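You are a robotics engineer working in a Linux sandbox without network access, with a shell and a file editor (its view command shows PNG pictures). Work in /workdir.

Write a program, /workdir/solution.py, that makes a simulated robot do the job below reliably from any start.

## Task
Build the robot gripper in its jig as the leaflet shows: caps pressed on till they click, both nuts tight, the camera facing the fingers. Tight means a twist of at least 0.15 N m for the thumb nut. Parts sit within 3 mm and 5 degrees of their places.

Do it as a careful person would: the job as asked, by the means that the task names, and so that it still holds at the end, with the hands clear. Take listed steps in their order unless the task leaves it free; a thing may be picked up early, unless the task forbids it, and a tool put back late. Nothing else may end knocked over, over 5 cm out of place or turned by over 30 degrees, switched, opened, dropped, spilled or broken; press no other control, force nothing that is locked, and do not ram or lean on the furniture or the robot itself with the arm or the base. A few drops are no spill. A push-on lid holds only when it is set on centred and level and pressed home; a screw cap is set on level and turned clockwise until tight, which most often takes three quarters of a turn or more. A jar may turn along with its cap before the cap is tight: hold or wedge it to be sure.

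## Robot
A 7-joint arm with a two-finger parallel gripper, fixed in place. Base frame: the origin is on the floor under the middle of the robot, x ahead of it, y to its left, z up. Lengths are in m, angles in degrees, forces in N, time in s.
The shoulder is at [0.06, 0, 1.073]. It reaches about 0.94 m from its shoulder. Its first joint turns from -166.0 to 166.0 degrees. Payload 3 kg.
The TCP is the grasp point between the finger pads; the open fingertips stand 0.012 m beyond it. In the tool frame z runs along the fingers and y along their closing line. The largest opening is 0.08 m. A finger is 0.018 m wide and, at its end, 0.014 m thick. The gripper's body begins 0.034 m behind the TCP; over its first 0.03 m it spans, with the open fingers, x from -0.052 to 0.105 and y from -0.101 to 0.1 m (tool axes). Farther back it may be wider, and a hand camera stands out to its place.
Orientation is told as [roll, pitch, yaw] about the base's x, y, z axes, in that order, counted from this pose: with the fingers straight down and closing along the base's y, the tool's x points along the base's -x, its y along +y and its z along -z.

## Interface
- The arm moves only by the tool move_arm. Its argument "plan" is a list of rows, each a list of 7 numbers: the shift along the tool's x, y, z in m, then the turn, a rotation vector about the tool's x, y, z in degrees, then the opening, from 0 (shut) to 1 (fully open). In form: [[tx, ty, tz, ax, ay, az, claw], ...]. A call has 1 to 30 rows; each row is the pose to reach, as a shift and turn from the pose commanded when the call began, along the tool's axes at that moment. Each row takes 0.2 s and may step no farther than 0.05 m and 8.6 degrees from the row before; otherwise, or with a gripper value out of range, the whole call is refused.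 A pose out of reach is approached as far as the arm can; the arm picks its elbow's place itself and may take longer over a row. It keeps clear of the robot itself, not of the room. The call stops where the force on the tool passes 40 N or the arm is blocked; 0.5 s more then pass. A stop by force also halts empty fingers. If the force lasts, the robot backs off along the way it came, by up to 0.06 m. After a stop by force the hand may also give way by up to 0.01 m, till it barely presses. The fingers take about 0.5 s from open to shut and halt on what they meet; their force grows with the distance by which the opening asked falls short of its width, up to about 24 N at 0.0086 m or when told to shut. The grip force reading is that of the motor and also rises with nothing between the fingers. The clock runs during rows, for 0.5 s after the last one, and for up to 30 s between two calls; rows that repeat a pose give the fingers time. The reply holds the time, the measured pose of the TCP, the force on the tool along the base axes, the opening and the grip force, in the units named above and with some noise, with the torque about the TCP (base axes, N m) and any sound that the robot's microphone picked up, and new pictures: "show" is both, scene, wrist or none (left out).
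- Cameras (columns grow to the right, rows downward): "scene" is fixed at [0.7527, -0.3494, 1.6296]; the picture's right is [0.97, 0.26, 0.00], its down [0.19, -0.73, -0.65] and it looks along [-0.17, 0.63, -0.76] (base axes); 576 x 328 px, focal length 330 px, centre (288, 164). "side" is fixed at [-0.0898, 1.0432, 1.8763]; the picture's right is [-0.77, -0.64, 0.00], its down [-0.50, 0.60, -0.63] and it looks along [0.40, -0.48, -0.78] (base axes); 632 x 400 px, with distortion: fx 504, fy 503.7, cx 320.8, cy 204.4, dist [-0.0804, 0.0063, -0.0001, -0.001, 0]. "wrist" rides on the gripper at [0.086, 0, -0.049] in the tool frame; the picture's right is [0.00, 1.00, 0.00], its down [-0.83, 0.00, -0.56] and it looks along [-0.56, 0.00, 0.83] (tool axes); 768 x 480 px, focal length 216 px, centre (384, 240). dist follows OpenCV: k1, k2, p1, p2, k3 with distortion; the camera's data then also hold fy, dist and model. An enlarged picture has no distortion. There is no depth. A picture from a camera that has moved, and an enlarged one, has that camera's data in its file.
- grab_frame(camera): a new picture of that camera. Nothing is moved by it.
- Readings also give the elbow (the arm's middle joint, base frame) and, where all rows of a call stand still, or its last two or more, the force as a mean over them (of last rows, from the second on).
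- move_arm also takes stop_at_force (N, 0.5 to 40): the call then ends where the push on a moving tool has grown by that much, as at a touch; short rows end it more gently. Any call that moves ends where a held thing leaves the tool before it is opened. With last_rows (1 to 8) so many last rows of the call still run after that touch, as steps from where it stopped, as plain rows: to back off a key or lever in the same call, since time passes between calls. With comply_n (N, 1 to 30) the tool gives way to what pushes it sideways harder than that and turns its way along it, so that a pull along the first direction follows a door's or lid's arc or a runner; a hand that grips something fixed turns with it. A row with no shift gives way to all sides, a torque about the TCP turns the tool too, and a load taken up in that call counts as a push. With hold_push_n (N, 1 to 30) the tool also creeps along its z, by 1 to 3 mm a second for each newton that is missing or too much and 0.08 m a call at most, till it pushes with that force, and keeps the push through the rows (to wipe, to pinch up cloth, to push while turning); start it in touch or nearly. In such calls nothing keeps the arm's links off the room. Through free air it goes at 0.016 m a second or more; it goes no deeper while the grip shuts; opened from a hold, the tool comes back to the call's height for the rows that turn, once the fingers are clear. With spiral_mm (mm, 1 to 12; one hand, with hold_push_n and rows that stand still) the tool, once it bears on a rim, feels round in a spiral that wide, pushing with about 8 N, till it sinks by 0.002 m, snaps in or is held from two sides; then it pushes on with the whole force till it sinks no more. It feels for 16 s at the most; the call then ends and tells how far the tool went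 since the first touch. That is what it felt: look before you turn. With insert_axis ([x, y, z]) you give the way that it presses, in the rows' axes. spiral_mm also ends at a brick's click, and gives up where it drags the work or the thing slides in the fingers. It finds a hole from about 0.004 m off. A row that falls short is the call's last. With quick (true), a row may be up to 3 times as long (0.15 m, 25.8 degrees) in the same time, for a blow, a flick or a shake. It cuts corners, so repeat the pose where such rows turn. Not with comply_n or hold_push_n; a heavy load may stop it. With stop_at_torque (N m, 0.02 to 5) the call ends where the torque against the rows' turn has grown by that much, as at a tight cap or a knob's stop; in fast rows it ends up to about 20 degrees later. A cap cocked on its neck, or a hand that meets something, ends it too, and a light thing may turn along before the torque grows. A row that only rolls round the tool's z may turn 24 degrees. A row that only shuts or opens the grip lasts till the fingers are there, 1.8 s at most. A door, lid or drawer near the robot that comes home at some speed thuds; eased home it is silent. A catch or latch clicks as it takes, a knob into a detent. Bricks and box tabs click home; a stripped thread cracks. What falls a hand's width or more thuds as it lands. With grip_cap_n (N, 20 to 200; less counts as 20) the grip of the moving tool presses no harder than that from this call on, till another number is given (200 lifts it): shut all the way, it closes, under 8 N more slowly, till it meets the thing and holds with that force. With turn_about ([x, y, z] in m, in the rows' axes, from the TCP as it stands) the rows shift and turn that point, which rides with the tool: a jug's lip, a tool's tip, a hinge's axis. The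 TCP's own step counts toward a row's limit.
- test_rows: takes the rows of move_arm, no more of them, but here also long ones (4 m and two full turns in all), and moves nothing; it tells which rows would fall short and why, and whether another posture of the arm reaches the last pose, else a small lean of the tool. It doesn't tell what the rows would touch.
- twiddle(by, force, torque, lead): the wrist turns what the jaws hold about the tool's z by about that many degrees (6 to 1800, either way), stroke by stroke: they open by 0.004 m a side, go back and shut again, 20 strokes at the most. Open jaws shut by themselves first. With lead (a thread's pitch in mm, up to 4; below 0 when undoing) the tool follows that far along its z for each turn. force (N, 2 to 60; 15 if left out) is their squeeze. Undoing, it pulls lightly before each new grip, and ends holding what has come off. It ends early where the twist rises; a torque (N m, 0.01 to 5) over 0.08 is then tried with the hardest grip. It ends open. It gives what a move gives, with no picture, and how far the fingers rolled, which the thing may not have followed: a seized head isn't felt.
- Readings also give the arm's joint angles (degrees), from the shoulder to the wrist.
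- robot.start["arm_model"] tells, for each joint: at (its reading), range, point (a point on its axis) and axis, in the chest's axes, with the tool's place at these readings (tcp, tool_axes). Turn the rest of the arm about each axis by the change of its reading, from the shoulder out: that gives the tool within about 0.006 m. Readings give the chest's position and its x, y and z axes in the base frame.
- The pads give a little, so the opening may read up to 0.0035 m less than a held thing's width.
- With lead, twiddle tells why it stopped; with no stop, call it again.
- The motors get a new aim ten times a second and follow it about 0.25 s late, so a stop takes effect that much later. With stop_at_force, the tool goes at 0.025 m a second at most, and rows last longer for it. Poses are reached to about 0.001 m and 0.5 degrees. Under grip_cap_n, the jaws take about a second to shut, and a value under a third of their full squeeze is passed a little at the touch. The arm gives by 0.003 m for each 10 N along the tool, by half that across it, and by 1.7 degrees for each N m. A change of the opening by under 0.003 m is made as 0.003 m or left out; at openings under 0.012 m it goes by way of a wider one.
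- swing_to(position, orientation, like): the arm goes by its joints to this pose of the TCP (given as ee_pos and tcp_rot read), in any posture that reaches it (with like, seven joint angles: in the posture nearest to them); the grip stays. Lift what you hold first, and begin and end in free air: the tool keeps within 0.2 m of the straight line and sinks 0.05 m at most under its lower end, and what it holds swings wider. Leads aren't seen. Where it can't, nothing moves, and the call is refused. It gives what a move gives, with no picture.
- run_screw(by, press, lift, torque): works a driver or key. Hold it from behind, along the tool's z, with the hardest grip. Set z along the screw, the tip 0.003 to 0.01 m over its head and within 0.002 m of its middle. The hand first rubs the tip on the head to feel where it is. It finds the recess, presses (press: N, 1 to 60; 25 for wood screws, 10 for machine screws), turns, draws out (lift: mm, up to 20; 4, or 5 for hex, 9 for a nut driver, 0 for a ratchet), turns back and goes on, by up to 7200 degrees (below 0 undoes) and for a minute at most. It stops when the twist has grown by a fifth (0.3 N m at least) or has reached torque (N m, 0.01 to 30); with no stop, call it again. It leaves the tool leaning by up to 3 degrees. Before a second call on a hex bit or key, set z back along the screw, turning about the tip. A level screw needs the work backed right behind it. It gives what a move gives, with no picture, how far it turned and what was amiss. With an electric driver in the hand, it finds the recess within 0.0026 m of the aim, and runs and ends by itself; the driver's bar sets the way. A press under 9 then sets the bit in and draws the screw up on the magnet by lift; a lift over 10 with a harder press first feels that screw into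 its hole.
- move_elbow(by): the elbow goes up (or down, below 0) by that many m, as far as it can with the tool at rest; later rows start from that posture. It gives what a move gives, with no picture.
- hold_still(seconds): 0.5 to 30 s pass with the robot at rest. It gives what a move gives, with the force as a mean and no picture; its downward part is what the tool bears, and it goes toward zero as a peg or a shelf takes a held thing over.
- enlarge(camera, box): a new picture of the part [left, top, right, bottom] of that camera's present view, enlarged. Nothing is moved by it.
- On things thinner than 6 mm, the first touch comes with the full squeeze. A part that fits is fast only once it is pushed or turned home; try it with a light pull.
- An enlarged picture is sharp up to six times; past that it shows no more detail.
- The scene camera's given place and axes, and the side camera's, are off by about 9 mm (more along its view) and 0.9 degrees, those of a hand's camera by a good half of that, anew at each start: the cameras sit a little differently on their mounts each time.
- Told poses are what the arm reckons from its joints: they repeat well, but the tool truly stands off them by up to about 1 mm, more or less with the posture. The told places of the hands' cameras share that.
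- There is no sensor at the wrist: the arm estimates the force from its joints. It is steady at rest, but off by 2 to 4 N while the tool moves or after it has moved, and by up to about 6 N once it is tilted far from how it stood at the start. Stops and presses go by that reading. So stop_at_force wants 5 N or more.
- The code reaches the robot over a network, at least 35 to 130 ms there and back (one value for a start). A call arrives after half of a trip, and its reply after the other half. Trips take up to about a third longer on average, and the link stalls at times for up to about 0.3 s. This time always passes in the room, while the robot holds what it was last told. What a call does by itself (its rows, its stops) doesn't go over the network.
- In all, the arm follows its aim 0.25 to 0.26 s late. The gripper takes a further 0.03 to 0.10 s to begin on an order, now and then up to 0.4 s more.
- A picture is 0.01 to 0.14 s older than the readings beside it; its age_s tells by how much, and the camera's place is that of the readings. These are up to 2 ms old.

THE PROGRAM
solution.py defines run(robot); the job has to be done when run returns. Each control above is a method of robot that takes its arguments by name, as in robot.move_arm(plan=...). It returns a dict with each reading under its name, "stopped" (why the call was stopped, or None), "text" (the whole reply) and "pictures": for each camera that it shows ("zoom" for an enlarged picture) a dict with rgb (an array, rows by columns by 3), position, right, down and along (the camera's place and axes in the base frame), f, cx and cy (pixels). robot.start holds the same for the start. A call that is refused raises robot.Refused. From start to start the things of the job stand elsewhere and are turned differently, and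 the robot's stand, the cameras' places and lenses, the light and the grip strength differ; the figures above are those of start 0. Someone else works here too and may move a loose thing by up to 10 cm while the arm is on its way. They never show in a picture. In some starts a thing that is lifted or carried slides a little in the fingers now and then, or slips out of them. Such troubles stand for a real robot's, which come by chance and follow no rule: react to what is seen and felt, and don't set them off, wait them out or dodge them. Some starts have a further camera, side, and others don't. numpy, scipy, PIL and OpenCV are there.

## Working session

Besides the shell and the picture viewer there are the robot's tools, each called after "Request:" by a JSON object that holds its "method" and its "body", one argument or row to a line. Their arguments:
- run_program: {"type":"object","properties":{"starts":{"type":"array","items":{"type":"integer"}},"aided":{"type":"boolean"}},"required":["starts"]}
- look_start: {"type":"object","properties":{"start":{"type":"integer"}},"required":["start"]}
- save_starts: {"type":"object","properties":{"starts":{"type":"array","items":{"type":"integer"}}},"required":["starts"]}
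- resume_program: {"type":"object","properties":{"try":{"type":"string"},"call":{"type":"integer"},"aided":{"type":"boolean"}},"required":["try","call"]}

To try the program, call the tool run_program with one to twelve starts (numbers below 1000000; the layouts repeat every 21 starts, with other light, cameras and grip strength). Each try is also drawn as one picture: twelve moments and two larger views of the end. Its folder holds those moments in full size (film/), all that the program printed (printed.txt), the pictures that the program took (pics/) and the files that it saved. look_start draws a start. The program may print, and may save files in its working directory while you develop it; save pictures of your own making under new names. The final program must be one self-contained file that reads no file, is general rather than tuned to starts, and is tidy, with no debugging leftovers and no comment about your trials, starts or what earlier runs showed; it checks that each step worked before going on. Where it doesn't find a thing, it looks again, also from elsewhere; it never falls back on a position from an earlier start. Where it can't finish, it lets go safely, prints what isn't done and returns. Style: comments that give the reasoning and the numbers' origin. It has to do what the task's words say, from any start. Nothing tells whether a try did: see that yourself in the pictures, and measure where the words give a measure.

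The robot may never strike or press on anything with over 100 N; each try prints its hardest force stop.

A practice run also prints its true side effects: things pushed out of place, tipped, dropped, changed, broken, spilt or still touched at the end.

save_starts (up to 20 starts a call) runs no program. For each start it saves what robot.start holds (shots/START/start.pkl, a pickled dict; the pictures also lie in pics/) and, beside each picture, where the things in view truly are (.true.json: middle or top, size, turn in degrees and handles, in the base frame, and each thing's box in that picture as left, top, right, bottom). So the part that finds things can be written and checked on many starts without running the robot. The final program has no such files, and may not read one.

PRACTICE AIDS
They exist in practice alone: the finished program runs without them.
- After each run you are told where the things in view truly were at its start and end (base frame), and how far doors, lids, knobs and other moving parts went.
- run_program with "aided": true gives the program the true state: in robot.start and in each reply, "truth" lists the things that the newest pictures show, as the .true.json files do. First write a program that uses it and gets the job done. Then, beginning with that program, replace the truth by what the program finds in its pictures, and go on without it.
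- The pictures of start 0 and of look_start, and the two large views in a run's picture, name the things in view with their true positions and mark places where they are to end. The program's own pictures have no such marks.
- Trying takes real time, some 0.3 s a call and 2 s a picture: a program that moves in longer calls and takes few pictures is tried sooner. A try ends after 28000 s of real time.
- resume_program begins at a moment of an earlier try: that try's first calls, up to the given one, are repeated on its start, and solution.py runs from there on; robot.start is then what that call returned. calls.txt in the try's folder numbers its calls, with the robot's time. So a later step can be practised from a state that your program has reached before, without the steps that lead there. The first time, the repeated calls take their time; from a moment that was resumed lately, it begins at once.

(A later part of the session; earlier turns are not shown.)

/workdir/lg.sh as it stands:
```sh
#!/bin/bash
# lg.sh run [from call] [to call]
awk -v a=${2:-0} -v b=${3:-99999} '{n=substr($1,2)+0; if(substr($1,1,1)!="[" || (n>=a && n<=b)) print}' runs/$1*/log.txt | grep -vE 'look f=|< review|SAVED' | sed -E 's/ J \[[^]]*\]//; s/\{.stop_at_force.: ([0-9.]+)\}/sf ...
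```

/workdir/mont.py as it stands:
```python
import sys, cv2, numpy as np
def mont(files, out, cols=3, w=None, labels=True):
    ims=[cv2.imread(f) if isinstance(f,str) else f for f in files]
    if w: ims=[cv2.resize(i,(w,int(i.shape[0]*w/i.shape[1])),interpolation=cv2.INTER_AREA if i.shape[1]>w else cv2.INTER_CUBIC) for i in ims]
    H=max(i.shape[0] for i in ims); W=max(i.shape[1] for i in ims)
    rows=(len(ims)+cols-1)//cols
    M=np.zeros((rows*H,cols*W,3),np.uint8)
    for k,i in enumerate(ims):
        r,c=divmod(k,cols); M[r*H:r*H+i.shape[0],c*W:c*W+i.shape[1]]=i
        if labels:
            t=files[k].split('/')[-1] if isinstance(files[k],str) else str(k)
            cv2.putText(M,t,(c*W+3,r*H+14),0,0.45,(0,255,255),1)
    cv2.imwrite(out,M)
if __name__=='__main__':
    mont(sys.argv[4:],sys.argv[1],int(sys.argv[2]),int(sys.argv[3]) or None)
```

```bash
cd /workdir && ls runs/030_start14/pics | tail -12; ls runs/030_start14/film; cat src/55_parts.py
```

```text
446_zoom.json
446_zoom.png
448_zoom.json
448_zoom.png
449_zoom.json
449_zoom.png
451_zoom.json
451_zoom.png
454_zoom.json
454_zoom.png
457_zoom.json
457_zoom.png
00_0s.png
01_30s.png
02_80s.png
03_108s.png
04_166s.png
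05_214s.png
06_300s.png
07_377s.png
08_525s.png
09_656s.png
10_907s.png
11_1007s.png
# The parts' ranges of hue once the table is taken as white. Gleaming brass overexposes and so turns greenish.
HUES = {"red": (-15, 12.5), "orange": (12.5, 33), "yellow": (33, 85), "green": (110, 146), "teal": (169, 203),
        "blue": (203, 237)}
TELLING = ["black", *HUES]
CHANCE = np.random.default_rng(0)
BENCH = rect(-600, 600, -200, 500)           # the table top in the jig's axes
FIXTURES = [(board_shape(420), (-40, 250), 16), (board_shape(210), (360, 220), 20),
            (spool_shape(), (-456, 370), 0), (holder_shape(), (-405, 0), 0)]


def find_fixture(pictures, shape, near, swing):
    """A fixture's pose within 0.1 m and `swing` degrees of `near`, or None: the strongest outlines, then a fit."""
    shifts = level(np.stack(np.meshgrid(*[np.arange(-100, 101, 4.0)] * 2), -1).reshape(-1, 2), 0)
    best = 0.5, None
    for picture in pictures:
        view, blockers = inv(picture.camera), picture.blockers([])
        if picture.inside(picture.project(apply(near, shape.corners))).mean() < 0.9:
            continue
        edges = Edges(picture, shape, view @ near, blockers, 240)
        points, across = edges.points[edges.outline], edges.across[edges.outline]
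        gap, guesses = max(3 * edges.scale, 1.5), []
        for yaw in range(-swing, swing + 1, 2):
            uv = picture.project(apply(near @ pose(yaw=yaw), points) + shifts[:, None])
            step = np.subtract(*(sample(picture.blurred(gap / 3), uv + s * gap * across) for s in (-1, 1)))
            score = np.minimum(np.linalg.norm(step, axis=2), 0.08).sum(1)
            guesses += [(score[k], shifted(near @ pose(yaw=yaw), *shifts[k])) for k in np.argsort(-score)[:6]]
        for _, T in sorted(guesses, key=lambda guess: -guess[0])[:6]:
            fit = Fit([(picture, shape, lambda x: view @ T @ pose(*x), blockers)], [10, 10, 0, swing], (6, 4, 2))
            if fit.support > best[0]:
                best = fit.support, T @ pose(*fit.x)
    return best[1]


def paint(size, project, eye, shape, T):
    """An image that tells for each pixel which of the shape's solids shows there, counted from 1.

    The jig's plate is left out: it is nearly as light as the table, and a part may come to lie on it.
    """
    image = np.zeros(size[::-1], np.uint8)
    away = apply(T, shape.centres) - eye
    for k in np.argsort(-np.linalg.norm(away * (0.5, 0.5, 1), axis=1)):
        if shape.colours[k] != "plate":
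            outline = np.clip(project(apply(T, shape.solids[k])), -2000, 2000)
            cv2.fillConvexPoly(image, cv2.convexHull((16 * outline).astype(np.int32)), int(k + 1), shift=4)
    return image


class Colours:
    """A picture shrunk to about a pixel a millimetre and sorted into the telling colours.

    What lies off the table or behind a known thing of a like colour counts neither for nor against a part.
    """

    def __init__(self, picture, jig, known):
        self.picture, self.eye, self.table = picture, picture.camera[:3, 3], jig[2, 3]
        distance = np.linalg.norm(picture.on_level(picture.cx, picture.cy, self.table) - self.eye)
        self.shrink = min(1.0, 1.2 * distance / picture.f)
        self.scale = self.shrink * picture.f / distance
        small = cv2.resize(picture.rgb, None, fx=self.shrink, fy=self.shrink, interpolation=cv2.INTER_AREA)
        size = small.shape[1::-1]
        grid = np.stack(np.meshgrid(*(np.arange(n) for n in size)), -1).reshape(-1, 2)
        spots = apply(inv(jig), self.on_level(grid, self.table)).reshape(*small.shape)
        bench = ((spots[..., :2] > BENCH.min(0) + 2) & (spots[..., :2] < BENCH.max(0) - 2)).all(-1)
        open_ = {colour: bench.copy() for colour in TELLING}
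        for shape, T in known + [picture.jaws]:
            if apply(inv(picture.camera) @ T, shape.corners)[:, 2].min() > 5:
                hidden = grow(paint(size, self.project, self.eye, shape, T) > 0, 1.5 * self.scale)
                for colour in TELLING:
                    if colour == "black" or colour in shape.colours or "white" in shape.colours:
                        open_[colour] &= ~hidden
        bare = small[open_["black"]] if open_["black"].sum() > 100 else small.reshape(-1, 3)
        white = np.median(bare[bare.sum(1) >= np.median(bare.sum(1))], axis=0)
        hue, purity, light = cv2.split(cv2.cvtColor((small / white).astype(np.float32), cv2.COLOR_RGB2HSV))
        around = cv2.morphologyEx(light, cv2.MORPH_CLOSE, np.ones((round(35 * self.scale),) * 2))
        vivid = (purity > 0.3) & (purity * light > 0.11)
        shows = {colour: vivid & ((hue - low) % 360 < high - low) for colour, (low, high) in HUES.items()}
        dark = light < 0.6 * np.clip(around, 0.72, 1)    # black parts are 0.2 to 0.45 as bright as the table
        shows["black"] = dark & ~np.any(list(shows.values()), axis=0)
        self.open = {colour: open_[colour].astype(np.float32) for colour in TELLING}
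        self.shows = {colour: shows[colour] * self.open[colour] for colour in TELLING}

    def project(self, points):
        return (self.picture.project(points) + 0.5) * self.shrink - 0.5

    def on_level(self, uv, z):
        return self.picture.on_level(*((np.asarray(uv) + 0.5) / self.shrink - 0.5).T, z)

    def blobs(self, colour):
        """The pixels of each patch of a colour."""
        joined = cv2.morphologyEx(self.shows[colour].astype(np.uint8), cv2.MORPH_CLOSE, np.ones((3, 3)))
        count, labels, stats, _ = cv2.connectedComponentsWithStats(joined)
        return [np.argwhere(labels == k)[:, ::-1] for k in range(1, count) if stats[k, 4] > 25 * self.scale ** 2]

    def area(self, kind, T):
        """How many pixels of its telling colour a part at this pose shows."""
        shift = 150 - self.project(apply(T, kind.middle))
        which = paint((300, 300), lambda points: self.project(points) + shift, self.eye, kind.shape, T)
        return (np.array(["", *kind.shape.colours]) == kind.colour)[which].sum()

    def match(self, kind, T, blob_size):
        """Slides the look of a part at pose T over a blob: how well it agrees at best (0 to 1), and at which pose."""
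        uv = self.project(apply(T, kind.shape.corners))
        margin = round(6 * self.scale)
        corner = np.floor(uv.min(0)).astype(int) - margin
        size = np.ceil(uv.max(0)).astype(int) + margin - corner
        which = paint(size, lambda points: self.project(points) - corner, self.eye, kind.shape, T)
        names = np.array(["clear", *kind.shape.colours])
        looks = {colour: (names == colour)[which] for colour in TELLING if colour in names}
        rim = grow(np.any(list(looks.values()), axis=0), margin) & ~grow((names != "clear")[which], 1)
        slack = np.maximum(blob_size - np.ptp(uv, axis=0), 0).astype(int) // 2 + round(14 * self.scale)

        def slide(image, look):
            window = cv2.warpAffine(image, np.c_[np.eye(2), slack - corner], tuple(size + 2 * slack))
            return cv2.matchTemplate(window, look.astype(np.float32), cv2.TM_CCORR)

        agreed = sum(slide(self.shows[colour], look) for colour, look in looks.items())
        due = sum(slide(self.open[colour], look) for colour, look in looks.items())
        whole = sum(look.sum() for look in looks.values())
        score = agreed / (due + 0.3 * (whole - due) + slide(self.shows[kind.colour], rim) + 1)
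        v, u = np.unravel_index(score.argmax(), score.shape)
        middle = apply(T, kind.middle)
        moved = self.on_level(self.project(middle) + (u, v) - slack, middle[2])
        return float(score[v, u]), shifted(T, *(moved - middle))


def swell(image, pixels):
    size = 2 * max(1, round(pixels)) + 1
    return cv2.dilate(image, cv2.getStructuringElement(cv2.MORPH_ELLIPSE, (size, size)))


def grow(mask, pixels):
    return swell(mask.astype(np.uint8), pixels) > 0


def on_plate(jig, point):
    plan = apply(inv(jig), point)[:2]
    return bool(((plan > PLATE.min(0)) & (plan < PLATE.max(0))).all())


def find_parts(picture, jig, known, kinds):
    """(score, kind, pose) of whatever stands on the table in this picture and looks like one of these kinds."""
    colours, view, blockers, found = Colours(picture, jig, known), inv(picture.camera), picture.blockers(known), []
    for kind in kinds:
        for blob in colours.blobs(kind.colour):
            spot = pose(*colours.on_level(blob.mean(0), colours.table + kind.middle[2])[:2], colours.table)
            if on_plate(jig, spot[:3, 3]):
                continue
            guesses = [spot @ pose(yaw=yaw) @ pose(*-kind.middle[:2]) for yaw in range(0, kind.period or 1, 10)]
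            areas = [colours.area(kind, T) for T in guesses[::9]]
            if not 0.35 * min(areas) < len(blob) < 2.6 * max(areas):     # half hidden, or touching its twin
                continue
            matches = [colours.match(kind, T, np.ptp(blob, axis=0)) for T in guesses]
            scores = np.array([score for score, _ in matches])
            peaks = (scores >= np.roll(scores, 1)) & (scores >= np.roll(scores, -1)) & (scores > 0.45)
            for k in sorted(np.flatnonzero(peaks), key=lambda k: -scores[k])[:4]:
                T = matches[k][1]
                fit = Fit([(picture, kind.shape, lambda x: view @ T @ about(kind.middle, pose(*x)), blockers)],
                          [4, 4, 0, 8 * bool(kind.period)], (4, 3, 2, 1.2) if kind.period else (2, 1.2))
                T = T @ about(kind.middle, pose(*fit.x))
                found.append((colours.match(kind, T, 0)[0] * fit.support, kind, T))
    return found


def tumbled_guesses(views, relief, kind, point):
    """Poses, any way up, in which a part near this point fills its patch of colour in each of several views.

    Some hundred random poses each take random steps, ever smaller, and keep those that make them agree better.
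    """
    shades = np.array([*kind.shape.colours, "clear"])[kind.shape.owner]
    chosen = CHANCE.permutation(np.flatnonzero(~np.isin(shades, ("clear", "steel"))))[:160]
    points, own = kind.shape.points[chosen] - kind.middle, np.isin(shades[chosen], (kind.colour, "brass"))
    compass, targets, normal, right = ring(0, 0, 1, 16), [], 0.01 * np.eye(3), 0.01 * point
    for view in views:
        blobs = [(len(blob) ** 0.5 - np.linalg.norm(blob - view.project(point), axis=1).min(), blob)
                 for blob in view.blobs(kind.colour)]
        if blobs:
            blob = max(blobs, key=lambda rated: rated[0])[1]
            bare = (sum(view.shows.values()) == 0).astype(np.uint8)
            gaps = np.minimum(cv2.distanceTransform(bare, cv2.DIST_L2, 3) / view.scale, 1 + 7 * view.open["black"])
            targets.append((view, gaps.astype(np.float32), np.percentile(blob @ compass.T, 99, axis=0)))
            ray = view.on_level(blob.mean(0), view.table) - view.eye
            aside = np.eye(3) - np.outer(ray, ray) / (ray @ ray)
            normal, right = normal + aside, right + aside @ view.eye
    if len(targets) < 2:
        return []

    def misfit(turns, middles):
        placed = middles[:, None] + points @ turns.transpose(0, 2, 1)
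        floating = np.clip(-relief.depths(np.eye(4), placed).max(1) - 1, 0, 15)
        total = 0.3 * floating + np.maximum(relief.jig[2, 3] - placed[..., 2].min(1), 0)
        for view, gaps, extents in targets:
            uv = view.project(placed)
            total += 2 * sample(gaps, uv)[..., 0].mean(1)                # of the part outside the colours
            total += np.clip((extents - (uv[:, own] @ compass.T).max(1)) / view.scale, 0, 8).mean(1)    # and the reverse
        return total

    turns = Rotation.random(3000, CHANCE).as_matrix()
    middles = np.linalg.solve(normal, right) + CHANCE.normal(0, 1, (3000, 3))
    costs = misfit(turns, middles)
    turns, middles, costs = (values[np.argsort(costs)[:300]] for values in (turns, middles, costs))
    for size in np.geomspace(1, 0.1, 50):
        tried = (Rotation.from_rotvec(CHANCE.normal(0, 0.25 * size, (300, 3))).as_matrix() @ turns,
                 middles + CHANCE.normal(0, 2.5 * size, (300, 3)))
        new = misfit(*tried)
        for kept, values in zip((turns, middles, costs), (*tried, new)):
            kept[new <= costs] = values[new <= costs]
    guesses, axes = [], [2] if kind.period < 360 else [0, 2]
    for k in np.argsort(costs):
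        if len(guesses) < 14 and all((turns[k] * T[:3, :3]).sum(0)[axes].min() < 0.94 for T in guesses):
            guesses.append(pose(*middles[k]))
            guesses[-1][:3, :3] = turns[k]
    return [T @ pose(*-kind.middle) for T in guesses]


def find_pose(pictures, relief, known, kind, point, guesses):
    """(support, pose) of a part that lies any way up near a point, from close pictures taken from several sides."""
    def fitted(T, reaches, play):            # each view may also be shifted by the arm's own error, x[6 + 3 k:]
        middle = apply(T, kind.middle)
        sights = [(picture, kind.shape, lambda x, k=k, view=inv(picture.camera):
                   view @ shifted(about(middle, twist(x)), *x[6 + 3 * k:9 + 3 * k]) @ T, picture.blockers(near))
                  for k, picture in enumerate(pictures)]
        fit = Fit(sights, [3, 3, 3, 10, 10, 10] + [play] * 3 * len(pictures), reaches)
        T = about(middle, twist(fit.x)) @ T
        return fit.evidence + 0.02 * fit.count * T[2, 2], fit.support, T     # a pad looks the same both ways up

    near = [(shape, T) for shape, T in known if np.linalg.norm(apply(T, shape.corners) - point, axis=1).min() < 150]
    upright = [T for picture in pictures for _, _, T in find_parts(picture, relief.jig, known, [kind])
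               if np.linalg.norm(apply(T, kind.middle)[:2] - point[:2]) < 40]
    tumbled = tumbled_guesses([Colours(picture, relief.jig, known) for picture in pictures], relief, kind, point)
    rough = sorted((fitted(T, (4, 3, 2, 1.2), 0) for T in [*guesses, *upright, *tumbled]), key=lambda fit: -fit[0])
    if not rough:
        return 0.0, None
    centre = (kind.shape.corners.min(0) + kind.shape.corners.max(0)) / 2
    flips = [about(centre, twist([0, 0, 0, *turn])) for turn in 180 * np.eye(3)] + [pose(yaw=a) for a in kind.twins]
    rivals = [T for _, _, T in rough[:4]] + [rough[0][2] @ flip for flip in flips]
    return max((fitted(T, (3, 2, 1.2, 0.7, 0.45), 0.4) for T in rivals), key=lambda fit: fit[0])[1:]
```

```bash
cd /workdir && cat src/30_fit.py; cat devwrap.py | sed -n 1,140p
```

```text
# ---------------------------------------------------------------- fitting shapes to pictures

class Picture:
    """A picture of the hand's camera, with the tool's pose, the camera's pose and the jaws' opening at that moment."""

    def __init__(self, data, tool, mount, width):
        self.rgb, self.f, self.cx, self.cy = data["rgb"], data["f"], data["cx"] - 0.5, data["cy"] - 0.5
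        self.tool, self.camera, self.width = tool, tool @ mount, width
        self.size = np.array(self.rgb.shape[1::-1])
        self.jaws = jaws_shape(round(width)), tool
        self._blurred = {}

    def blockers(self, things):
        """These things, each a shape and its pose, and the robot's own fingers, in the camera's axes."""
        return [(shape, inv(self.camera) @ T) for shape, T in things + [self.jaws]]

    def blurred(self, sigma):
        """The picture with its shadows lifted (black parts have edges too) and blurred by about sigma pixels."""
        step = max(0, round(2 * math.log2(max(sigma, 0.1))))
        if step not in self._blurred:
            lifted = np.sqrt((self.rgb.astype(np.float32) + 8) / 263)
            self._blurred[step] = cv2.GaussianBlur(lifted, (0, 0), 0.9 * 2 ** (step / 2))
        return self._blurred[step]

    def pixels(self, seen):
        """Where points given in the camera's axes lie in the picture."""
        return seen[..., :2] * (self.f / np.maximum(seen[..., 2:], 1.0)) + (self.cx, self.cy)

    def project(self, points):
        return self.pixels(apply(inv(self.camera), points))

    def on_level(self, u, v, z):
        """Where the rays through these pixels meet the height z."""
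        rays = np.stack([u - self.cx, v - self.cy, self.f + 0 * u], -1) @ self.camera[:3, :3].T
        return self.camera[:3, 3] + rays * (z - self.camera[2, 3]) / np.minimum(rays[..., 2:], -1.0)

    def inside(self, uv, margin=0.0):
        return ((uv >= margin) & (uv <= self.size - 1 - margin)).all(-1)


def sample(image, uv):
    """The image's colours at an array of positions."""
    flat = uv.reshape(-1, 2).astype(np.float32)
    grid = np.r_[flat, np.zeros((-len(flat) % 1024, 2), np.float32)].reshape(-1, 1024, 2)
    out = cv2.remap(image, grid, None, cv2.INTER_LINEAR, borderMode=cv2.BORDER_REPLICATE)
    return out.reshape(grid.shape[0] * 1024, -1)[:len(flat)].reshape(*uv.shape[:-1], -1)


class Edges:
    """The edge samples of a shape that a picture should show. T and the blockers' poses are in the camera's axes."""

    def __init__(self, picture, shape, T, blockers=(), most=700):
        eye = inv(T)[:3, 3]
        view = eye - shape.points
        view /= np.linalg.norm(view, axis=1, keepdims=True)
        a, b = (shape.n1 * view).sum(1), (shape.n2 * view).sum(1)
        i = np.flatnonzero(np.where(shape.sharp, np.maximum(a, b) > 0.05, a * b < 0))
        seen = apply(T, shape.points[i])
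        i = i[(seen[:, 2] > 20) & picture.inside(picture.pixels(seen), 4)]
        i = i[~shape.hides(eye, shape.points[i], -0.03)]
        for other, U in blockers:
            back = inv(U)
            i = i[~other.hides(back[:3, 3], apply(back @ T, shape.points[i]), 0.3)]
        if len(i) > most:
            i = i[np.linspace(0, len(i) - 1, most).astype(int)]
        self.picture, self.T, self.points = picture, T, shape.points[i]
        self.outline = (a * b < 0)[i] & ~shape.crease[i]
        self.tangents = shape.tangents[i]
        self.aim(T)

    def aim(self, T):
        seen = apply(T, self.points)
        self.uv = self.picture.pixels(seen)
        along = self.picture.pixels(seen + 0.1 * self.tangents @ T[:3, :3].T) - self.uv
        self.along = along / np.maximum(np.linalg.norm(along, axis=1, keepdims=True), 1e-9)
        self.across = self.along[:, ::-1] * (1, -1)
        self.scale = self.picture.f / float(np.median(seen[:, 2])) if len(seen) else 1.0     # pixels per mm

    def match(self, reach):
        """Look across each sample, up to reach mm, for the nearest clear step in colour."""
        span = max(reach * self.scale, 2.5)
        step = max(span / 10, 0.8)
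        n = int(span / step) + 2
        offsets = np.arange(-n, n + 1) * step
        line = self.uv[:, None] + offsets[:, None] * self.across[:, None]
        image = self.picture.blurred(step * 0.8)
        profile = sum(sample(image, line + side * 1.8 * step * self.along[:, None]) for side in (-1, 0, 1)) / 3
        slope = np.linalg.norm(profile[:, 2:] - profile[:, :-2], axis=2)
        mid, rows = slope[:, 1:-1], np.arange(len(slope))
        floor = max(0.008, 2.0 * float(np.percentile(slope, 25)))
        peak = (mid >= slope[:, :-2]) & (mid > slope[:, 2:]) & (mid > floor)
        score = peak * np.sqrt(mid) * np.exp(-0.7 * (offsets[2:-2] / span) ** 2)
        k = score.argmax(1)
        left, top, right = slope[rows, k], slope[rows, k + 1], slope[rows, k + 2]
        shift = offsets[k + 2] + step * np.clip(0.5 * (right - left) / np.maximum(2 * top - left - right, 1e-9), -1, 1)
        self.found = self.uv + shift[:, None] * self.across
        self.weight = peak[rows, k] * np.clip(top / (floor + 0.04), 0, 1) * np.where(self.outline, 1.0, 0.5)

    def misses(self, T):
        """By how many mm each sample misses the step that was found for it."""
        return ((self.picture.pixels(apply(T, self.points)) - self.found) * self.across).sum(1) / self.scale


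class Fit:
    """Moves shapes until their edges lie on the pictures' edges.

    sights: (picture, shape, place, blockers), where place(x) is the shape's pose in the camera's axes.
    spread: how far each of the unknowns x may be from zero. reaches: the search widths in mm, wide to narrow.
    Results: x; support, the share of the outline that was found where it should be; share and count, the same
    for all edges; evidence, by how many the samples that were found outnumber those that weren't.
    """

    def __init__(self, sights, spread, reaches=(2.0, 1.2, 0.7, 0.45), start=None):
        spread = np.asarray(spread, float)
        free = np.flatnonzero(spread > 0)
        x = np.zeros(len(spread)) if start is None else np.array(start, float)
        prior = np.diag(1 / spread[free] ** 2)
        normal, self.support, self.share, self.count, self.evidence = prior, 0.0, 0.0, 0, -np.inf
        every = [None] * len(sights)
        for reach in reaches:
            for k, (picture, shape, place, blockers) in enumerate(sights):
                T = place(x)
                if every[k] is None or np.abs(untwist(inv(every[k].T) @ T)).max() > 1.5:
                    every[k] = Edges(picture, shape, T, blockers)
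                every[k].aim(T)
            self.seen = [(edges, sight[2]) for edges, sight in zip(every, sights) if len(edges.points) > 5]
            if not self.seen:
                break
            for edges, _ in self.seen:
                edges.match(reach)
            weight = np.concatenate([edges.weight for edges, _ in self.seen])
            width = np.concatenate([np.full(len(edges.points), max(reach / 3, 0.7 / edges.scale))
                                    for edges, _ in self.seen])
            base = self._misses(x)
            slopes = np.stack([(self._misses(x + 0.01 * np.eye(len(x))[k]) - base) / 0.01 for k in free], 1)
            move = np.zeros(len(free))
            for _ in range(6):
                # Neighbouring samples err alike, so each counts as only a part of a measurement.
                w = 0.3 * weight / width ** 2 / (1 + ((base + slopes @ move) / width) ** 2) ** 2
                normal = slopes.T @ (w[:, None] * slopes) + prior
                move = -np.linalg.solve(normal, slopes.T @ (w * base) + prior @ x[free])
            x[free] += move
            outline = np.concatenate([edges.outline for edges, _ in self.seen])
            hit = (weight > 0) & (np.abs(self._misses(x)) < np.maximum(0.3, 1.4 * width))
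            self.support = float(hit[outline].sum() / max(outline.sum(), 1))
            self.share, self.count, self.evidence = float(hit.mean()), int(hit.sum()), int(hit.sum() - (~hit).sum())
        self.x, self.error = x, np.zeros(len(x))
        self.error[free] = np.sqrt(np.diag(np.linalg.inv(normal)))

    def _misses(self, x):
        return np.concatenate([edges.misses(place(x)) for edges, place in self.seen])




# ================================================================ DEV ONLY
import pickle as _pk, time as _tm, base64 as _b64, traceback as _tb, zlib as _zl
np.set_printoptions(suppress=True, linewidth=200, precision=2)
_LOG = open('log.txt', 'w'); _S = dict(calls=0, pics=0, t0=_tm.time(), pic=None, builder=None)
def _log(*a):
    print('[%d %.0f]' % (_S['calls'], _tm.time() - _S['t0']), *a, file=_LOG); _LOG.flush()
class _Robot:
    def __init__(s, r): s._r = r; s.start = r.start; s.Refused = r.Refused
    def __getattr__(s, n):
        f = getattr(s._r, n)
        def g(**k):
            _S['calls'] += 1
            r = f(**k)
            if n not in ('enlarge', 'grab_frame'):
                extra = {a: b for a, b in r.items() if a not in ('clock','ee_pos','tcp_rot','wrist_force','moment','width','finger_force','joint angles','elbow','chest position','chest axes','text','pictures','stopped','truth','mean force') and b is not None and not a.startswith(('joints allow','stopped in'))}
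                _log('   ', n, len(k.get('plan', ())), {a: b for a, b in k.items() if a != 'plan'} or '', 't%.0f' % r['clock'], np.array(r['ee_pos']) * 1000, np.array(r['tcp_rot']), 'F', np.array(r['wrist_force']), 'w%.1f' % (r['width'] * 1000), 'g%.0f' % r['finger_force'], 'J', np.array(r['joint angles']).round().astype(int), 'STOP ' + str(r['stopped']).split('; the commanded')[0] if r.get('stopped') else '', extra or '')
                if n != 'move_arm' or 'spiral_mm' in k or 'click' in r['text'] or 'thud' in r['text']: _log('      TEXT', r['text'][:900].replace('\n', ' | '))
            return r
        return g
_look = Arm.look
def _look2(s, points=None):
    p = _look(s, points); p.n = _S['calls']; _S['pic'] = p
    _pk.dump((dict(rgb=cv2.imencode('.png', p.rgb)[1], f=p.f, cx=p.cx + .5, cy=p.cy + .5), p.tool, s.mount, p.width, _state(_S['builder'])), open('p%03d.pkl' % p.n, 'wb'))
    _log('    look f=%.0f' % p.f); return p
Arm.look = _look2
_fit = Fit.__init__
def _fit2(s, *a, **k):
    _fit(s, *a, **k); _S.setdefault('fits', []).append(s)
Fit.__init__ = _fit2
def _draw(name, fits):
    p = _S['pic']; im = (255 * (p.rgb[..., ::-1] / 255.) ** 0.6).astype(np.uint8).copy()
    for f in fits:
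        for e, place in getattr(f, 'seen', []):
            if e.picture is not p: continue
            T = place(f.x); uv = p.pixels(apply(T, e.points)); ok = (e.weight > 0) & (np.abs(e.misses(T)) < 0.3)
            for (u, v), o in zip(np.rint(uv).astype(int), ok):
                if 0 <= u < im.shape[1] and 0 <= v < im.shape[0]: im[v, u] = (0, 255, 0) if o else (0, 0, 255)
    cv2.putText(im, name, (4, 14), 0, 0.5, (0, 255, 255), 1)
    cv2.imwrite('o%03d_%s.jpg' % (p.n, name.split()[0]), im, [1, 92])
def _fmt(v):
    if isinstance(v, np.ndarray) and v.shape == (4, 4):
        be = _S['builder'].bench
        U = inv(be.jig) @ v if be.jig is not None else v
        return str(np.r_[U[:3, 3], yaw_of(U), tilt_of(U)].round(1))
    if isinstance(v, np.ndarray) and v.shape == (3,):
        be = _S['builder'].bench
        return str((apply(inv(be.jig), v) if be.jig is not None else v).round(1))
    if isinstance(v, Loose): return '%s %.2f %s' % (v.kind.name, v.score, _fmt(v.T))
    if isinstance(v, Grasp): return 'grasp(hold %s w%s tool %s lean %.0f open %.1f cost %.1f turn %s)' % (v.hold.middle, v.hold.width, np.r_[v.tool[:3, 3], yaw_of(v.tool @ DOWN)].round(1), tilt_of(v.tool @ DOWN), v.opening, v.cost, None if v.turn is None else round(yaw_of(v.turn)))
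    if isinstance(v, (Step, Kind)): return v.name
    if isinstance(v, tuple): return '(' + ', '.join(_fmt(x) for x in v) + ')'
    if isinstance(v, (list, dict, Picture)): return '.'
    if isinstance(v, float): return '%.2f' % v
    return str(v) if len(str(v)) < 80 else '.'
def _trace(cls, name, fits=0, pre=False, quiet=False):
    f = getattr(cls, name) if cls else globals()[name]
    def g(*a, **k):
        s = a[0]; args = a[1:] if cls else [x for x in a if isinstance(x, (Kind, Step))]
        if pre: _log('>', name, *[_fmt(x) for x in args])
        n0 = len(_S.setdefault('fits', [])); t = _tm.process_time(); pic0 = _S['pic']
        h0 = getattr(s, 'held', None)
        try: r = f(*a, **k)
        except Lost: _log('<', name, 'LOST'); raise
        if name == 'look_at_held': pv = apply(h0, s.grasp.hold.middle); _log('      HELD', s.kind.name, s.grasp.hold.middle, untwist(pose(*-pv) @ s.held @ inv(h0) @ pose(*pv)))
        if name == 'close_on': seen = inv(s.arm.T) @ a[1].T; _log('      OFF', apply(seen, a[2].hold.middle) - apply(inv(a[2].tool), a[2].hold.middle), 'width', s.arm.width)
        dt = _tm.process_time() - t
        if not quiet or dt > 3: _log('<', name, *[_fmt(x) for x in args], '->', _fmt(r), 'cpu %.1f' % dt)
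        fs = _S['fits'][n0:]
        if fits:
            best = sorted(fs, key=lambda q: -q.count)
            for q in best[:fits]: _log('      fit sup %.2f share %.2f n %d x' % (q.support, q.share, q.count), q.x[:30], 'err', q.error[:6])
            if fs and _S['pic'] is not None: _draw(name + ' ' + ' '.join(_fmt(x) for x in args)[:40], best[:1])
        if fits or name in ('review', 'set_up', 'find_fixtures', 'search'): del _S['fits'][n0:]
        if name == 'find_fixtures': _log('      fixtures', *[_fmt(T) for _, T in s.fixtures], 'jig', np.r_[s.jig[:3, 3], yaw_of(s.jig)], 'mount', untwist(inv(s.arm.told_mount) @ s.arm.mount))
        return r
    setattr(cls, name, g) if cls else globals().__setitem__(name, g)
_KINDS = {st.kind.name: st.kind for st in STEPS}
def _state(b):
    be = b.bench; shapes = [f[0] for f in FIXTURES]
    return dict(mount=b.arm.mount, told=b.arm.told_mount, lens={k: v for k, v in b.arm.lens.items() if k in ('f', 'cx', 'cy')}, opening=b.arm.opening, jig=be.jig, T=b.arm.T, width=b.arm.width,
                fixtures=[(shapes.index(s), T) for s, T in be.fixtures], loose=[(p.score, p.kind.name, p.T) for p in be.loose], built=[STEPS.index(s) for s in be.built],
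                kind=b.kind and b.kind.name, held=b.held, grasp=b.grasp and (tuple(b.grasp.hold), *b.grasp[1:]))
def _restore(b, st):
    be = b.bench; a = b.arm
    a.mount, a.told_mount, a.opening = st['mount'], st['told'], st['opening']; a.lens = dict(st['lens'], rgb=np.zeros((480, 768, 3), np.uint8))
    be.jig = st['jig']; be.fixtures = [(FIXTURES[k][0], T) for k, T in st['fixtures']]
    be.loose = [Loose(s, _KINDS[n], T) for s, n, T in st['loose']]; be.built = [STEPS[k] for k in st['built']]
    b.kind = st['kind'] and _KINDS[st['kind']]; b.held = st['held']; b.grasp = st['grasp'] and Grasp(Hold(*st['grasp'][0]), *st['grasp'][1:])
def _save():
    b = _S['builder']
    if b.kind is None:
        _pk.dump(_state(b), open('s%03d.pkl' % _S['calls'], 'wb')); _log('SAVED', _S['calls'], 'built', len(b.bench.built))
for _n in ('set_up', 'find_fixtures', 'confirm'): _trace(Bench, _n)
_trace(Bench, 'review', quiet=True); _trace(Bench, 'travel', quiet=True)
for _n in ('inspect', 'search'): _trace(Bench, _n, pre=True)
_trace(Bench, 'refit', 2); _trace(Bench, 'measure', 1); _trace(None, 'find_pose', 3); _trace(None, 'resting_place'); _trace(None, 'drag_plan')
for _n in ('look_at_held', 'check'): _trace(Builder, _n, 1)
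for _n in ('close_on', 'lower', 'next_part'): _trace(Builder, _n)
for _n in ('shut_in', 'suited', 'choose'): _trace(Builder, _n, quiet=True)
for _n in ('do', 'pick', 'put_down', 'insert', 'press', 'tighten', 'recover', 'centre', 'withdraw', 'drag'): _trace(Builder, _n, pre=True)
_sits = sits
def sits(kind, T, seat):
    off = inv(seat) @ T; r = _sits(kind, T, seat)
    _log('      SITS', kind.name, r, apply(off, kind.middle) - kind.middle, 'yaw %.1f tilt %.1f' % (yaw_of(off), tilt_of(off))); return r
_init = Builder.__init__
def _init2(s, robot):
    if _RESUME:
        robot.start = dict(robot.start, pictures={'wrist': dict(right=[1, 0, 0], down=[0, 1, 0], along=[0, 0, 1], position=[0, 0, 0])})
    _S['builder'] = s; _init(s, robot)
    do = s.do
    def do2(step):
        if step in s.bench.built: return
        _save(); _log('      loose', '; '.join(_fmt(x) for x in s.bench.loose))
        if STEPS.index(step) >= _UNTIL: raise GiveUp('dev stop')
        return do(step)
    s.do = do2
    if _RESUME:
        _restore(s, _pk.loads(_zl.decompress(_b64.b64decode(_RESUME[1])))); _S['calls'] = _RESUME[0]
        if Builder.build is _build: s.build = lambda: [s.do(step) for step in STEPS]
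_build = Builder.build
Builder.__init__ = _init2
_run = run
def run(robot):
    try: _run(_Robot(robot))
    except Exception: _log(_tb.format_exc()); print(_tb.format_exc())
    b = _S['builder']; print('built', len(b.bench.built), 'calls', _S['calls'], 'real %.0f s' % (_tm.time() - _S['t0']), 'cpu %.0f' % _tm.process_time())
```

```bash
cd /workdir && cat dev.py rf.py; ls runs/030_start14 | grep -E '^p(35|36|40)'; W=200 ./lg.sh 030_start14 354 362 | cut -c1-200
```

```text
import sys,pickle,glob,json,time
import numpy as np
np.set_printoptions(suppress=True,linewidth=200,precision=2)
def load(*names):
    g={}
    src=''
    for n in names: src+=open(glob.glob(f'/workdir/src/{n}*.py')[0]).read()
    exec(compile(src,'src','exec'),g); return g
def overlay(g,pic,items,blockers=(),crop=None,gam=0.55,zoom=1):
    import cv2
    im=(255*(pic.rgb[...,::-1]/255.)**gam).astype(np.uint8).copy()
    if zoom!=1: im=cv2.resize(im,None,fx=zoom,fy=zoom,interpolation=cv2.INTER_CUBIC)
    inv=g['inv']; C=inv(pic.camera)
    for k,(shape,T) in enumerate(items):
        bl=[(s,C@U) for s,U in list(blockers)+[it for j,it in enumerate(items) if j!=k]]
        e=g['Edges'](pic,shape,C@T,bl,most=3000)
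        for (u,v),o in zip(e.uv,e.outline):
            u,v=int(round((u+.5)*zoom-.5)),int(round((v+.5)*zoom-.5))
            if 0<=u<im.shape[1] and 0<=v<im.shape[0]: im[v,u]=(0,0,255) if o else (255,0,255)
    return im
"""refine parametric shapes on run pictures: each picture has its own pose."""
from dev import *
import cv2,re,os
from mont import mont
g=load('00','10','20','30','40','50','55','57','60','65','70'); globals().update({k:v for k,v in g.items() if not k.startswith('__')})
KINDS={s.kind.name:s.kind for s in STEPS}
class D(dict):
    __getattr__=dict.__getitem__
# keep the sample index in Edges
src=open('src/30_fit.py').read().replace('self.tangents = shape.tangents[i]','self.tangents = shape.tangents[i]; self.index = i')
exec(src,g); Edges=g['Edges']; Fit=g['Fit']; Picture=g['Picture']
def getpic(run,n):
    d,tool,mount,width,st=pickle.load(open(glob.glob(f'runs/{run}*/p{n:03d}.pkl')[0],'rb'))
    d=dict(d,rgb=cv2.imdecode(d['rgb'],1)); return Picture(d,tool,mount,width),st
def things(st,skip=None):
    out=[(JIG,st['jig'])]+[(STEPS[k].kind.shape,st['jig']@STEPS[k].seat) for k in st['built'] if k!=skip]
    return out
def observations(runs,name):
    obs=[]; kind=KINDS[name]
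    for run in runs:
        for f in sorted(glob.glob(f'runs/{run}*/p[0-9]*.pkl')):
            n=int(re.findall(r'p(\d+)\.pkl',f)[0]); pic,st=getpic(run,n)
            if pic.f<500 or st['jig'] is None: continue
            c=[(T,None,'loose') for s,k,T in st['loose'] if k==name]+[(st['jig']@STEPS[k].seat,k,'built') for k in st['built'] if STEPS[k].kind.name==name]
            if st['kind']==name: c.append((pic.tool@st['held'],None,'held'))
            for T,k,how in c:
                P=apply(inv(pic.camera)@T,kind.shape.corners)
                if P[:,2].min()<10 or pic.inside(pic.pixels(P)).mean()<.5 or pic.f/np.median(P[:,2])<4.5: continue
                v=inv(pic.camera); bl=things(st,k)+[(jaws_shape(round(pic.width)),pic.tool)]
                if st['kind'] and how!='held': bl.append((KINDS[st['kind']].shape,pic.tool@st['held']))
                bl=[(s,v@U) for s,U in bl]
                sp=[1.5,1.5,.6,.2,.2,3*bool(kind.period)] if how!='held' else [1,.4,1,1,2,2*bool(kind.period)]
                fit=Fit([(pic,kind.shape,lambda x:v@T@about(kind.middle,twist(x)),bl)],sp)
                if fit.support>.7 and fit.count>100: obs.append(D(run=run,n=n,pic=pic,T=T,x=fit.x,sp=np.maximum(sp,.01),bl=bl,how=how,mid=kind.middle))
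    return obs
def corners(f,p):
    s,r=f(p); return np.concatenate([np.asarray(x,float) for _,x in s]+list(r))
def refine(f,p,obs,fix='',reaches=(1.0,.7,.5,.35,.35)):
    p=D(p); keys=[k for k in p if k not in fix.split()]; K=len(keys)
    for reach in reaches:
        sh=Shape(*f(p)); dC=[(corners(f,D(p,**{k:p[k]+.01}))-sh.corners)/.01 for k in keys]; parts=[]
        for o in obs:
            pl=lambda x:inv(o.pic.camera)@o.T@about(o.mid,twist(x))
            T=pl(o.x); e=Edges(o.pic,sh,T,o.bl,1200); e.match(reach); r=e.misses(T)
            Jp=np.stack([(e.misses(pl(o.x+.01*np.eye(6)[k]))-r)/.01 for k in range(6)],1)
            P0=e.points; en=sh.ends[e.index]; t=sh.share[e.index][:,None]; Js=[]
            for d in dC:
                e.points=P0+.01*(d[en[:,0]]*(1-t)+d[en[:,1]]*t); Js.append((e.misses(T)-r)/.01)
            parts.append([o,Jp,np.stack(Js,1),r,e.weight,max(reach/3,.7/e.scale),np.zeros(6)])
        m=np.zeros(K)
        for _ in range(4):
            A=np.eye(K)*4.0; b=np.zeros(K); keep=[]
            for o,Jp,Js,r,w0,wd,mp in parts:
                w=.3*w0/wd**2/(1+((r+Jp@mp+Js@m)/wd)**2)**2
                H=np.linalg.inv(Jp.T@(w[:,None]*Jp)+np.diag(1/o.sp**2)); B=Jp.T@(w[:,None]*Js); c=Jp.T@(w*r)+o.x/o.sp**2
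                A+=Js.T@(w[:,None]*Js)-B.T@H@B; b+=Js.T@(w*r)-B.T@H@c; keep.append((H,B,c))
            m=-np.linalg.solve(A,b)
            for q,(H,B,c) in zip(parts,keep): q[6]=-H@(c+B@m)
        for k,d in zip(keys,m): p[k]+=d
        for q in parts: q[0]['x']=q[0].x+q[6]
    err=np.sqrt(np.diag(np.linalg.inv(A)))
    print(' '.join(f'{k}={p[k]:.2f}({e:.2f})' for k,e in zip(keys,err)), '| n',len(obs),'med',np.median(np.concatenate([np.abs(q[3][q[4]>0]) for q in parts])).round(3))
    for how in ('loose','held','built'):
        X=np.array([o.x for o in obs if o.how==how])
        if len(X): print(how,len(X),'mean',X.mean(0),'sd',X.std(0))
    return p
def show(f,p,obs,out='v/a.png',cols=2,w=None):
    sh=Shape(*f(p)); ims=[]
    for o in obs: ims.append(overlay(g,o.pic,[(sh,o.T@about(o.mid,twist(o.x)))],[(s,o.pic.camera@U) for s,U in o.bl]))
    mont(ims,out,cols,w)
p354.pkl
p356.pkl
p359.pkl
p362.pkl
p365.pkl
p368.pkl
p401.pkl
p404.pkl
p407.pkl
[354 985] > inspect nut [ 99.3 -53.8 8. ]
[355 989] mv 21 t735 [508.4 241. 827.1] [ -0.1 -0.1 -36.8] F [ 0. -0.1 -2.3] w79.9 g0 
[357 993] mv 22 t740 [508.7 241.5 828.6] [-0.1 0.1 73.2] F [ 0.2 -0.4 -1.8] w79.9 g0 
[358 993] mv 1 t741 [508.6 241.6 827.7] [-0.1 0.1 73.2] F [ 0.2 -0.7 -1.7] w79.9 g0 
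[360 998] mv 22 t746 [508.4 240.7 849.8] [ -0.3 -0.1 -176.7] F [ 0.3 -1. -1. ] w79.9 g0 
[361 999] mv 1 t747 [507.7 242.1 849.8] [ 0.2 0.1 -176.7] F [-0.1 -1.2 -0.9] w79.9 g0 
[362 1001] < find_pose nut -> (0.76, [ 99.6 -53.6 -4.6 46.9 0.6])
[362 1001] fit sup 0.79 share 0.81 n 1209 x [-0.14 -0.34 -1.66 -1.19 -0.48 0.02 0. 0. 0. 0. 0. 0. 0. 0. 0. ] err [0.09 0.09 0.08 0.59 0.58 2.46]
[362 1001] fit sup 0.70 share 0.70 n 1051 x [-0.05 0.01 -0.1 -0.27 0.03 0.99 0.07 -0.11 0.05 -0.01 0.02 0.05 -0.06 0.09 -0.1 ] err [0.25 0.25 0.3 0.33 0.3 1.2 ]
[362 1001] fit sup 0.70 share 0.70 n 1051 x [-0.05 0.01 -0.1 -0.27 0.03 0.99 0.07 -0.11 0.05 -0.01 0.02 0.05 -0.06 0.09 -0.1 ] err [0.25 0.25 0.3 0.33 0.3 1.2 ]
[362 1001] < inspect nut [ 99.3 -53.8 8. ] -> nut 1.00 [ 99.6 -53.6 -4.6 46.9 0.6]
[362 1001] < search nut [150. -40.3 71.6] -> nut 1.00 [ 99.6 -53.6 -4.6 46.9 0.6]
[362 1001] < recover -> nut 1.00 [ 99.6 -53.6 -4.6 46.9 0.6]
[362 1002] < drag_plan nut -> None
[362 1003] < next_part right nut -> nut 0.43 [ 387.7 -107. 0. 45.2 0. ]
[362 1003] > pick nut 0.43 [ 387.7 -107. 0. 45.2 0. ]
```

```bash
cd /workdir && W=200 ./lg.sh 030_start9 | grep -aE '\] [<>] ' | grep -avE 'look_at_held|measure|< refit|close_on|> pick|> insert' | awk '/do left pad/{f=1} f' | head -70
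```

```text
[346 981] > do left pad
[346 981] < next_part left pad -> pad 0.56 [423.8 -89. 0. -28.5 0. ]
[349 991] < confirm pad 0.56 [423.8 -89. 0. -28.5 0. ] -> pad 1.00 [424.2 -89.1 -0.1 -27.1 0. ]
[353 997] < pick pad 0.56 [423.8 -89. 0. -28.5 0. ] -> True
[355 1006] < insert LOST
[355 1006] > recover
[356 1008] > search pad [109.2 178.9 56.9]
[358 1011] > inspect pad [158.8 93.3 8. ]
[364 1026] < find_pose pad -> (0.94, [165.3 107.1 12.2 30.2 90. ])
[364 1026] < inspect pad [158.8 93.3 8. ] -> pad 1.00 [165.3 107.1 12.2 30.2 90. ]
[364 1026] < search pad [109.2 178.9 56.9] -> pad 1.00 [165.3 107.1 12.2 30.2 90. ]
[364 1026] < recover -> pad 1.00 [165.3 107.1 12.2 30.2 90. ]
[364 1026] < next_part left pad -> pad 1.00 [165.3 107.1 12.2 30.2 90. ]
[366 1032] < confirm pad 1.00 [165.3 107.1 12.2 30.2 90. ] -> pad 1.00 [ 164.8 107.9 11.8 -113. 90.4]
[370 1037] < pick pad 1.00 [165.3 107.1 12.2 30.2 90. ] -> True
[370 1037] > put_down
[370 1037] < resting_place pad -> ([181.1 102.9 12.5 85.1 70. ], 28.00, 0.00)
[375 1051] > search pad [180. 90. 6.]
[377 1055] > inspect pad [179.2 89.4 8. ]
[383 1072] < find_pose pad -> (0.93, [180.3 101.3 12.2 171.8 90. ])
[383 1072] < inspect pad [179.2 89.4 8. ] -> pad 1.00 [180.3 101.3 12.2 171.8 90. ]
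[383 1072] < search pad [180. 90. 6.] -> pad 1.00 [180.3 101.3 12.2 171.8 90. ]
[383 1072] < put_down -> None
[383 1072] < next_part left pad -> pad 1.00 [180.3 101.3 12.2 171.8 90. ]
[386 1080] < confirm pad 1.00 [180.3 101.3 12.2 171.8 90. ] -> pad 1.00 [ 180.5 102.5 11.8 -156.6 90.4]
[390 1088] < pick pad 1.00 [180.3 101.3 12.2 171.8 90. ] -> True
[390 1088] > put_down
[390 1088] < resting_place pad -> ([181.1 102.9 12.5 85.1 70. ], 28.00, 0.00)
[395 1102] > search pad [180. 90. 6.]
[397 1105] > inspect pad [179.9 89.1 8. ]
[403 1122] < find_pose pad -> (0.93, [ 181.2 101.6 12.3 -179.7 90. ])
[403 1122] < inspect pad [179.9 89.1 8. ] -> pad 1.00 [ 181.2 101.6 12.3 -179.7 90. ]
[403 1122] < search pad [180. 90. 6.] -> pad 1.00 [ 181.2 101.6 12.3 -179.7 90. ]
[403 1122] < put_down -> None
[403 1122] < next_part left pad -> pad 1.00 [ 181.2 101.6 12.3 -179.7 90. ]
[406 1130] < confirm pad 1.00 [ 181.2 101.6 12.3 -179.7 90. ] -> pad 1.00 [ 181.1 102.5 12. -162.9 90.3]
[410 1135] < pick pad 1.00 [ 181.2 101.6 12.3 -179.7 90. ] -> True
[410 1135] > put_down
[410 1135] < resting_place pad -> ([181.1 102.9 12.5 85.1 70. ], 28.00, 0.00)
[415 1147] > search pad [180. 90. 6.]
[417 1151] > inspect pad [179.9 88.8 8. ]
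[423 1168] < find_pose pad -> (0.93, [ 181.3 101.5 12.4 -180. 90. ])
[423 1168] < inspect pad [179.9 88.8 8. ] -> pad 1.00 [ 181.3 101.5 12.4 -180. 90. ]
[423 1168] < search pad [180. 90. 6.] -> pad 1.00 [ 181.3 101.5 12.4 -180. 90. ]
[423 1168] < put_down -> None
[423 1168] < next_part left pad -> pad 1.00 [ 181.3 101.5 12.4 -180. 90. ]
[426 1175] < confirm pad 1.00 [ 181.3 101.5 12.4 -180. 90. ] -> pad 1.00 [ 181.3 102.7 12. -153.7 90.5]
[430 1181] < pick pad 1.00 [ 181.3 101.5 12.4 -180. 90. ] -> True
[430 1181] > put_down
[430 1181] < resting_place pad -> ([181.1 102.9 12.5 85.1 70. ], 28.00, 0.00)
[435 1194] > search pad [180. 90. 6.]
[437 1199] > inspect pad [180.4 91. 8. ]
[443 1216] < find_pose pad -> (0.96, [ 179.9 83.6 12.3 -136.6 89.9])
[443 1216] < inspect pad [180.4 91. 8. ] -> pad 1.00 [ 179.9 83.6 12.3 -136.6 89.9]
[443 1216] < search pad [180. 90. 6.] -> pad 1.00 [ 179.9 83.6 12.3 -136.6 89.9]
[443 1216] < put_down -> None
[443 1216] < next_part left pad -> pad 1.00 [ 179.9 83.6 12.3 -136.6 89.9]
[446 1225] < confirm pad 1.00 [ 179.9 83.6 12.3 -136.6 89.9] -> pad 1.00 [ 180. 83.5 13.1 -103.6 88.1]
[450 1231] < pick pad 1.00 [ 179.9 83.6 12.3 -136.6 89.9] -> True
[450 1231] > put_down
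[450 1231] < resting_place pad -> ([ 174.5 78.2 12.5 -114.9 70. ], 28.00, 0.00)
[455 1241] > search pad [180. 90. 6.]
[457 1246] > inspect pad [189.9 84.7 8. ]
[463 1263] < find_pose pad -> (0.91, [184.3 100.2 12.2 73.9 89.7])
[463 1263] < inspect pad [189.9 84.7 8. ] -> pad 1.00 [184.3 100.2 12.2 73.9 89.7]
[463 1263] < search pad [180. 90. 6.] -> pad 1.00 [184.3 100.2 12.2 73.9 89.7]
[463 1263] < put_down -> None
[463 1263] < next_part left pad -> pad 1.00 [184.3 100.2 12.2 73.9 89.7]
[466 1271] < confirm pad 1.00 [184.3 100.2 12.2 73.9 89.7] -> pad 1.00 [ 184.8 101.3 12.1 -176.2 90.4]
[470 1278] < pick pad 1.00 [184.3 100.2 12.2 73.9 89.7] -> True
```

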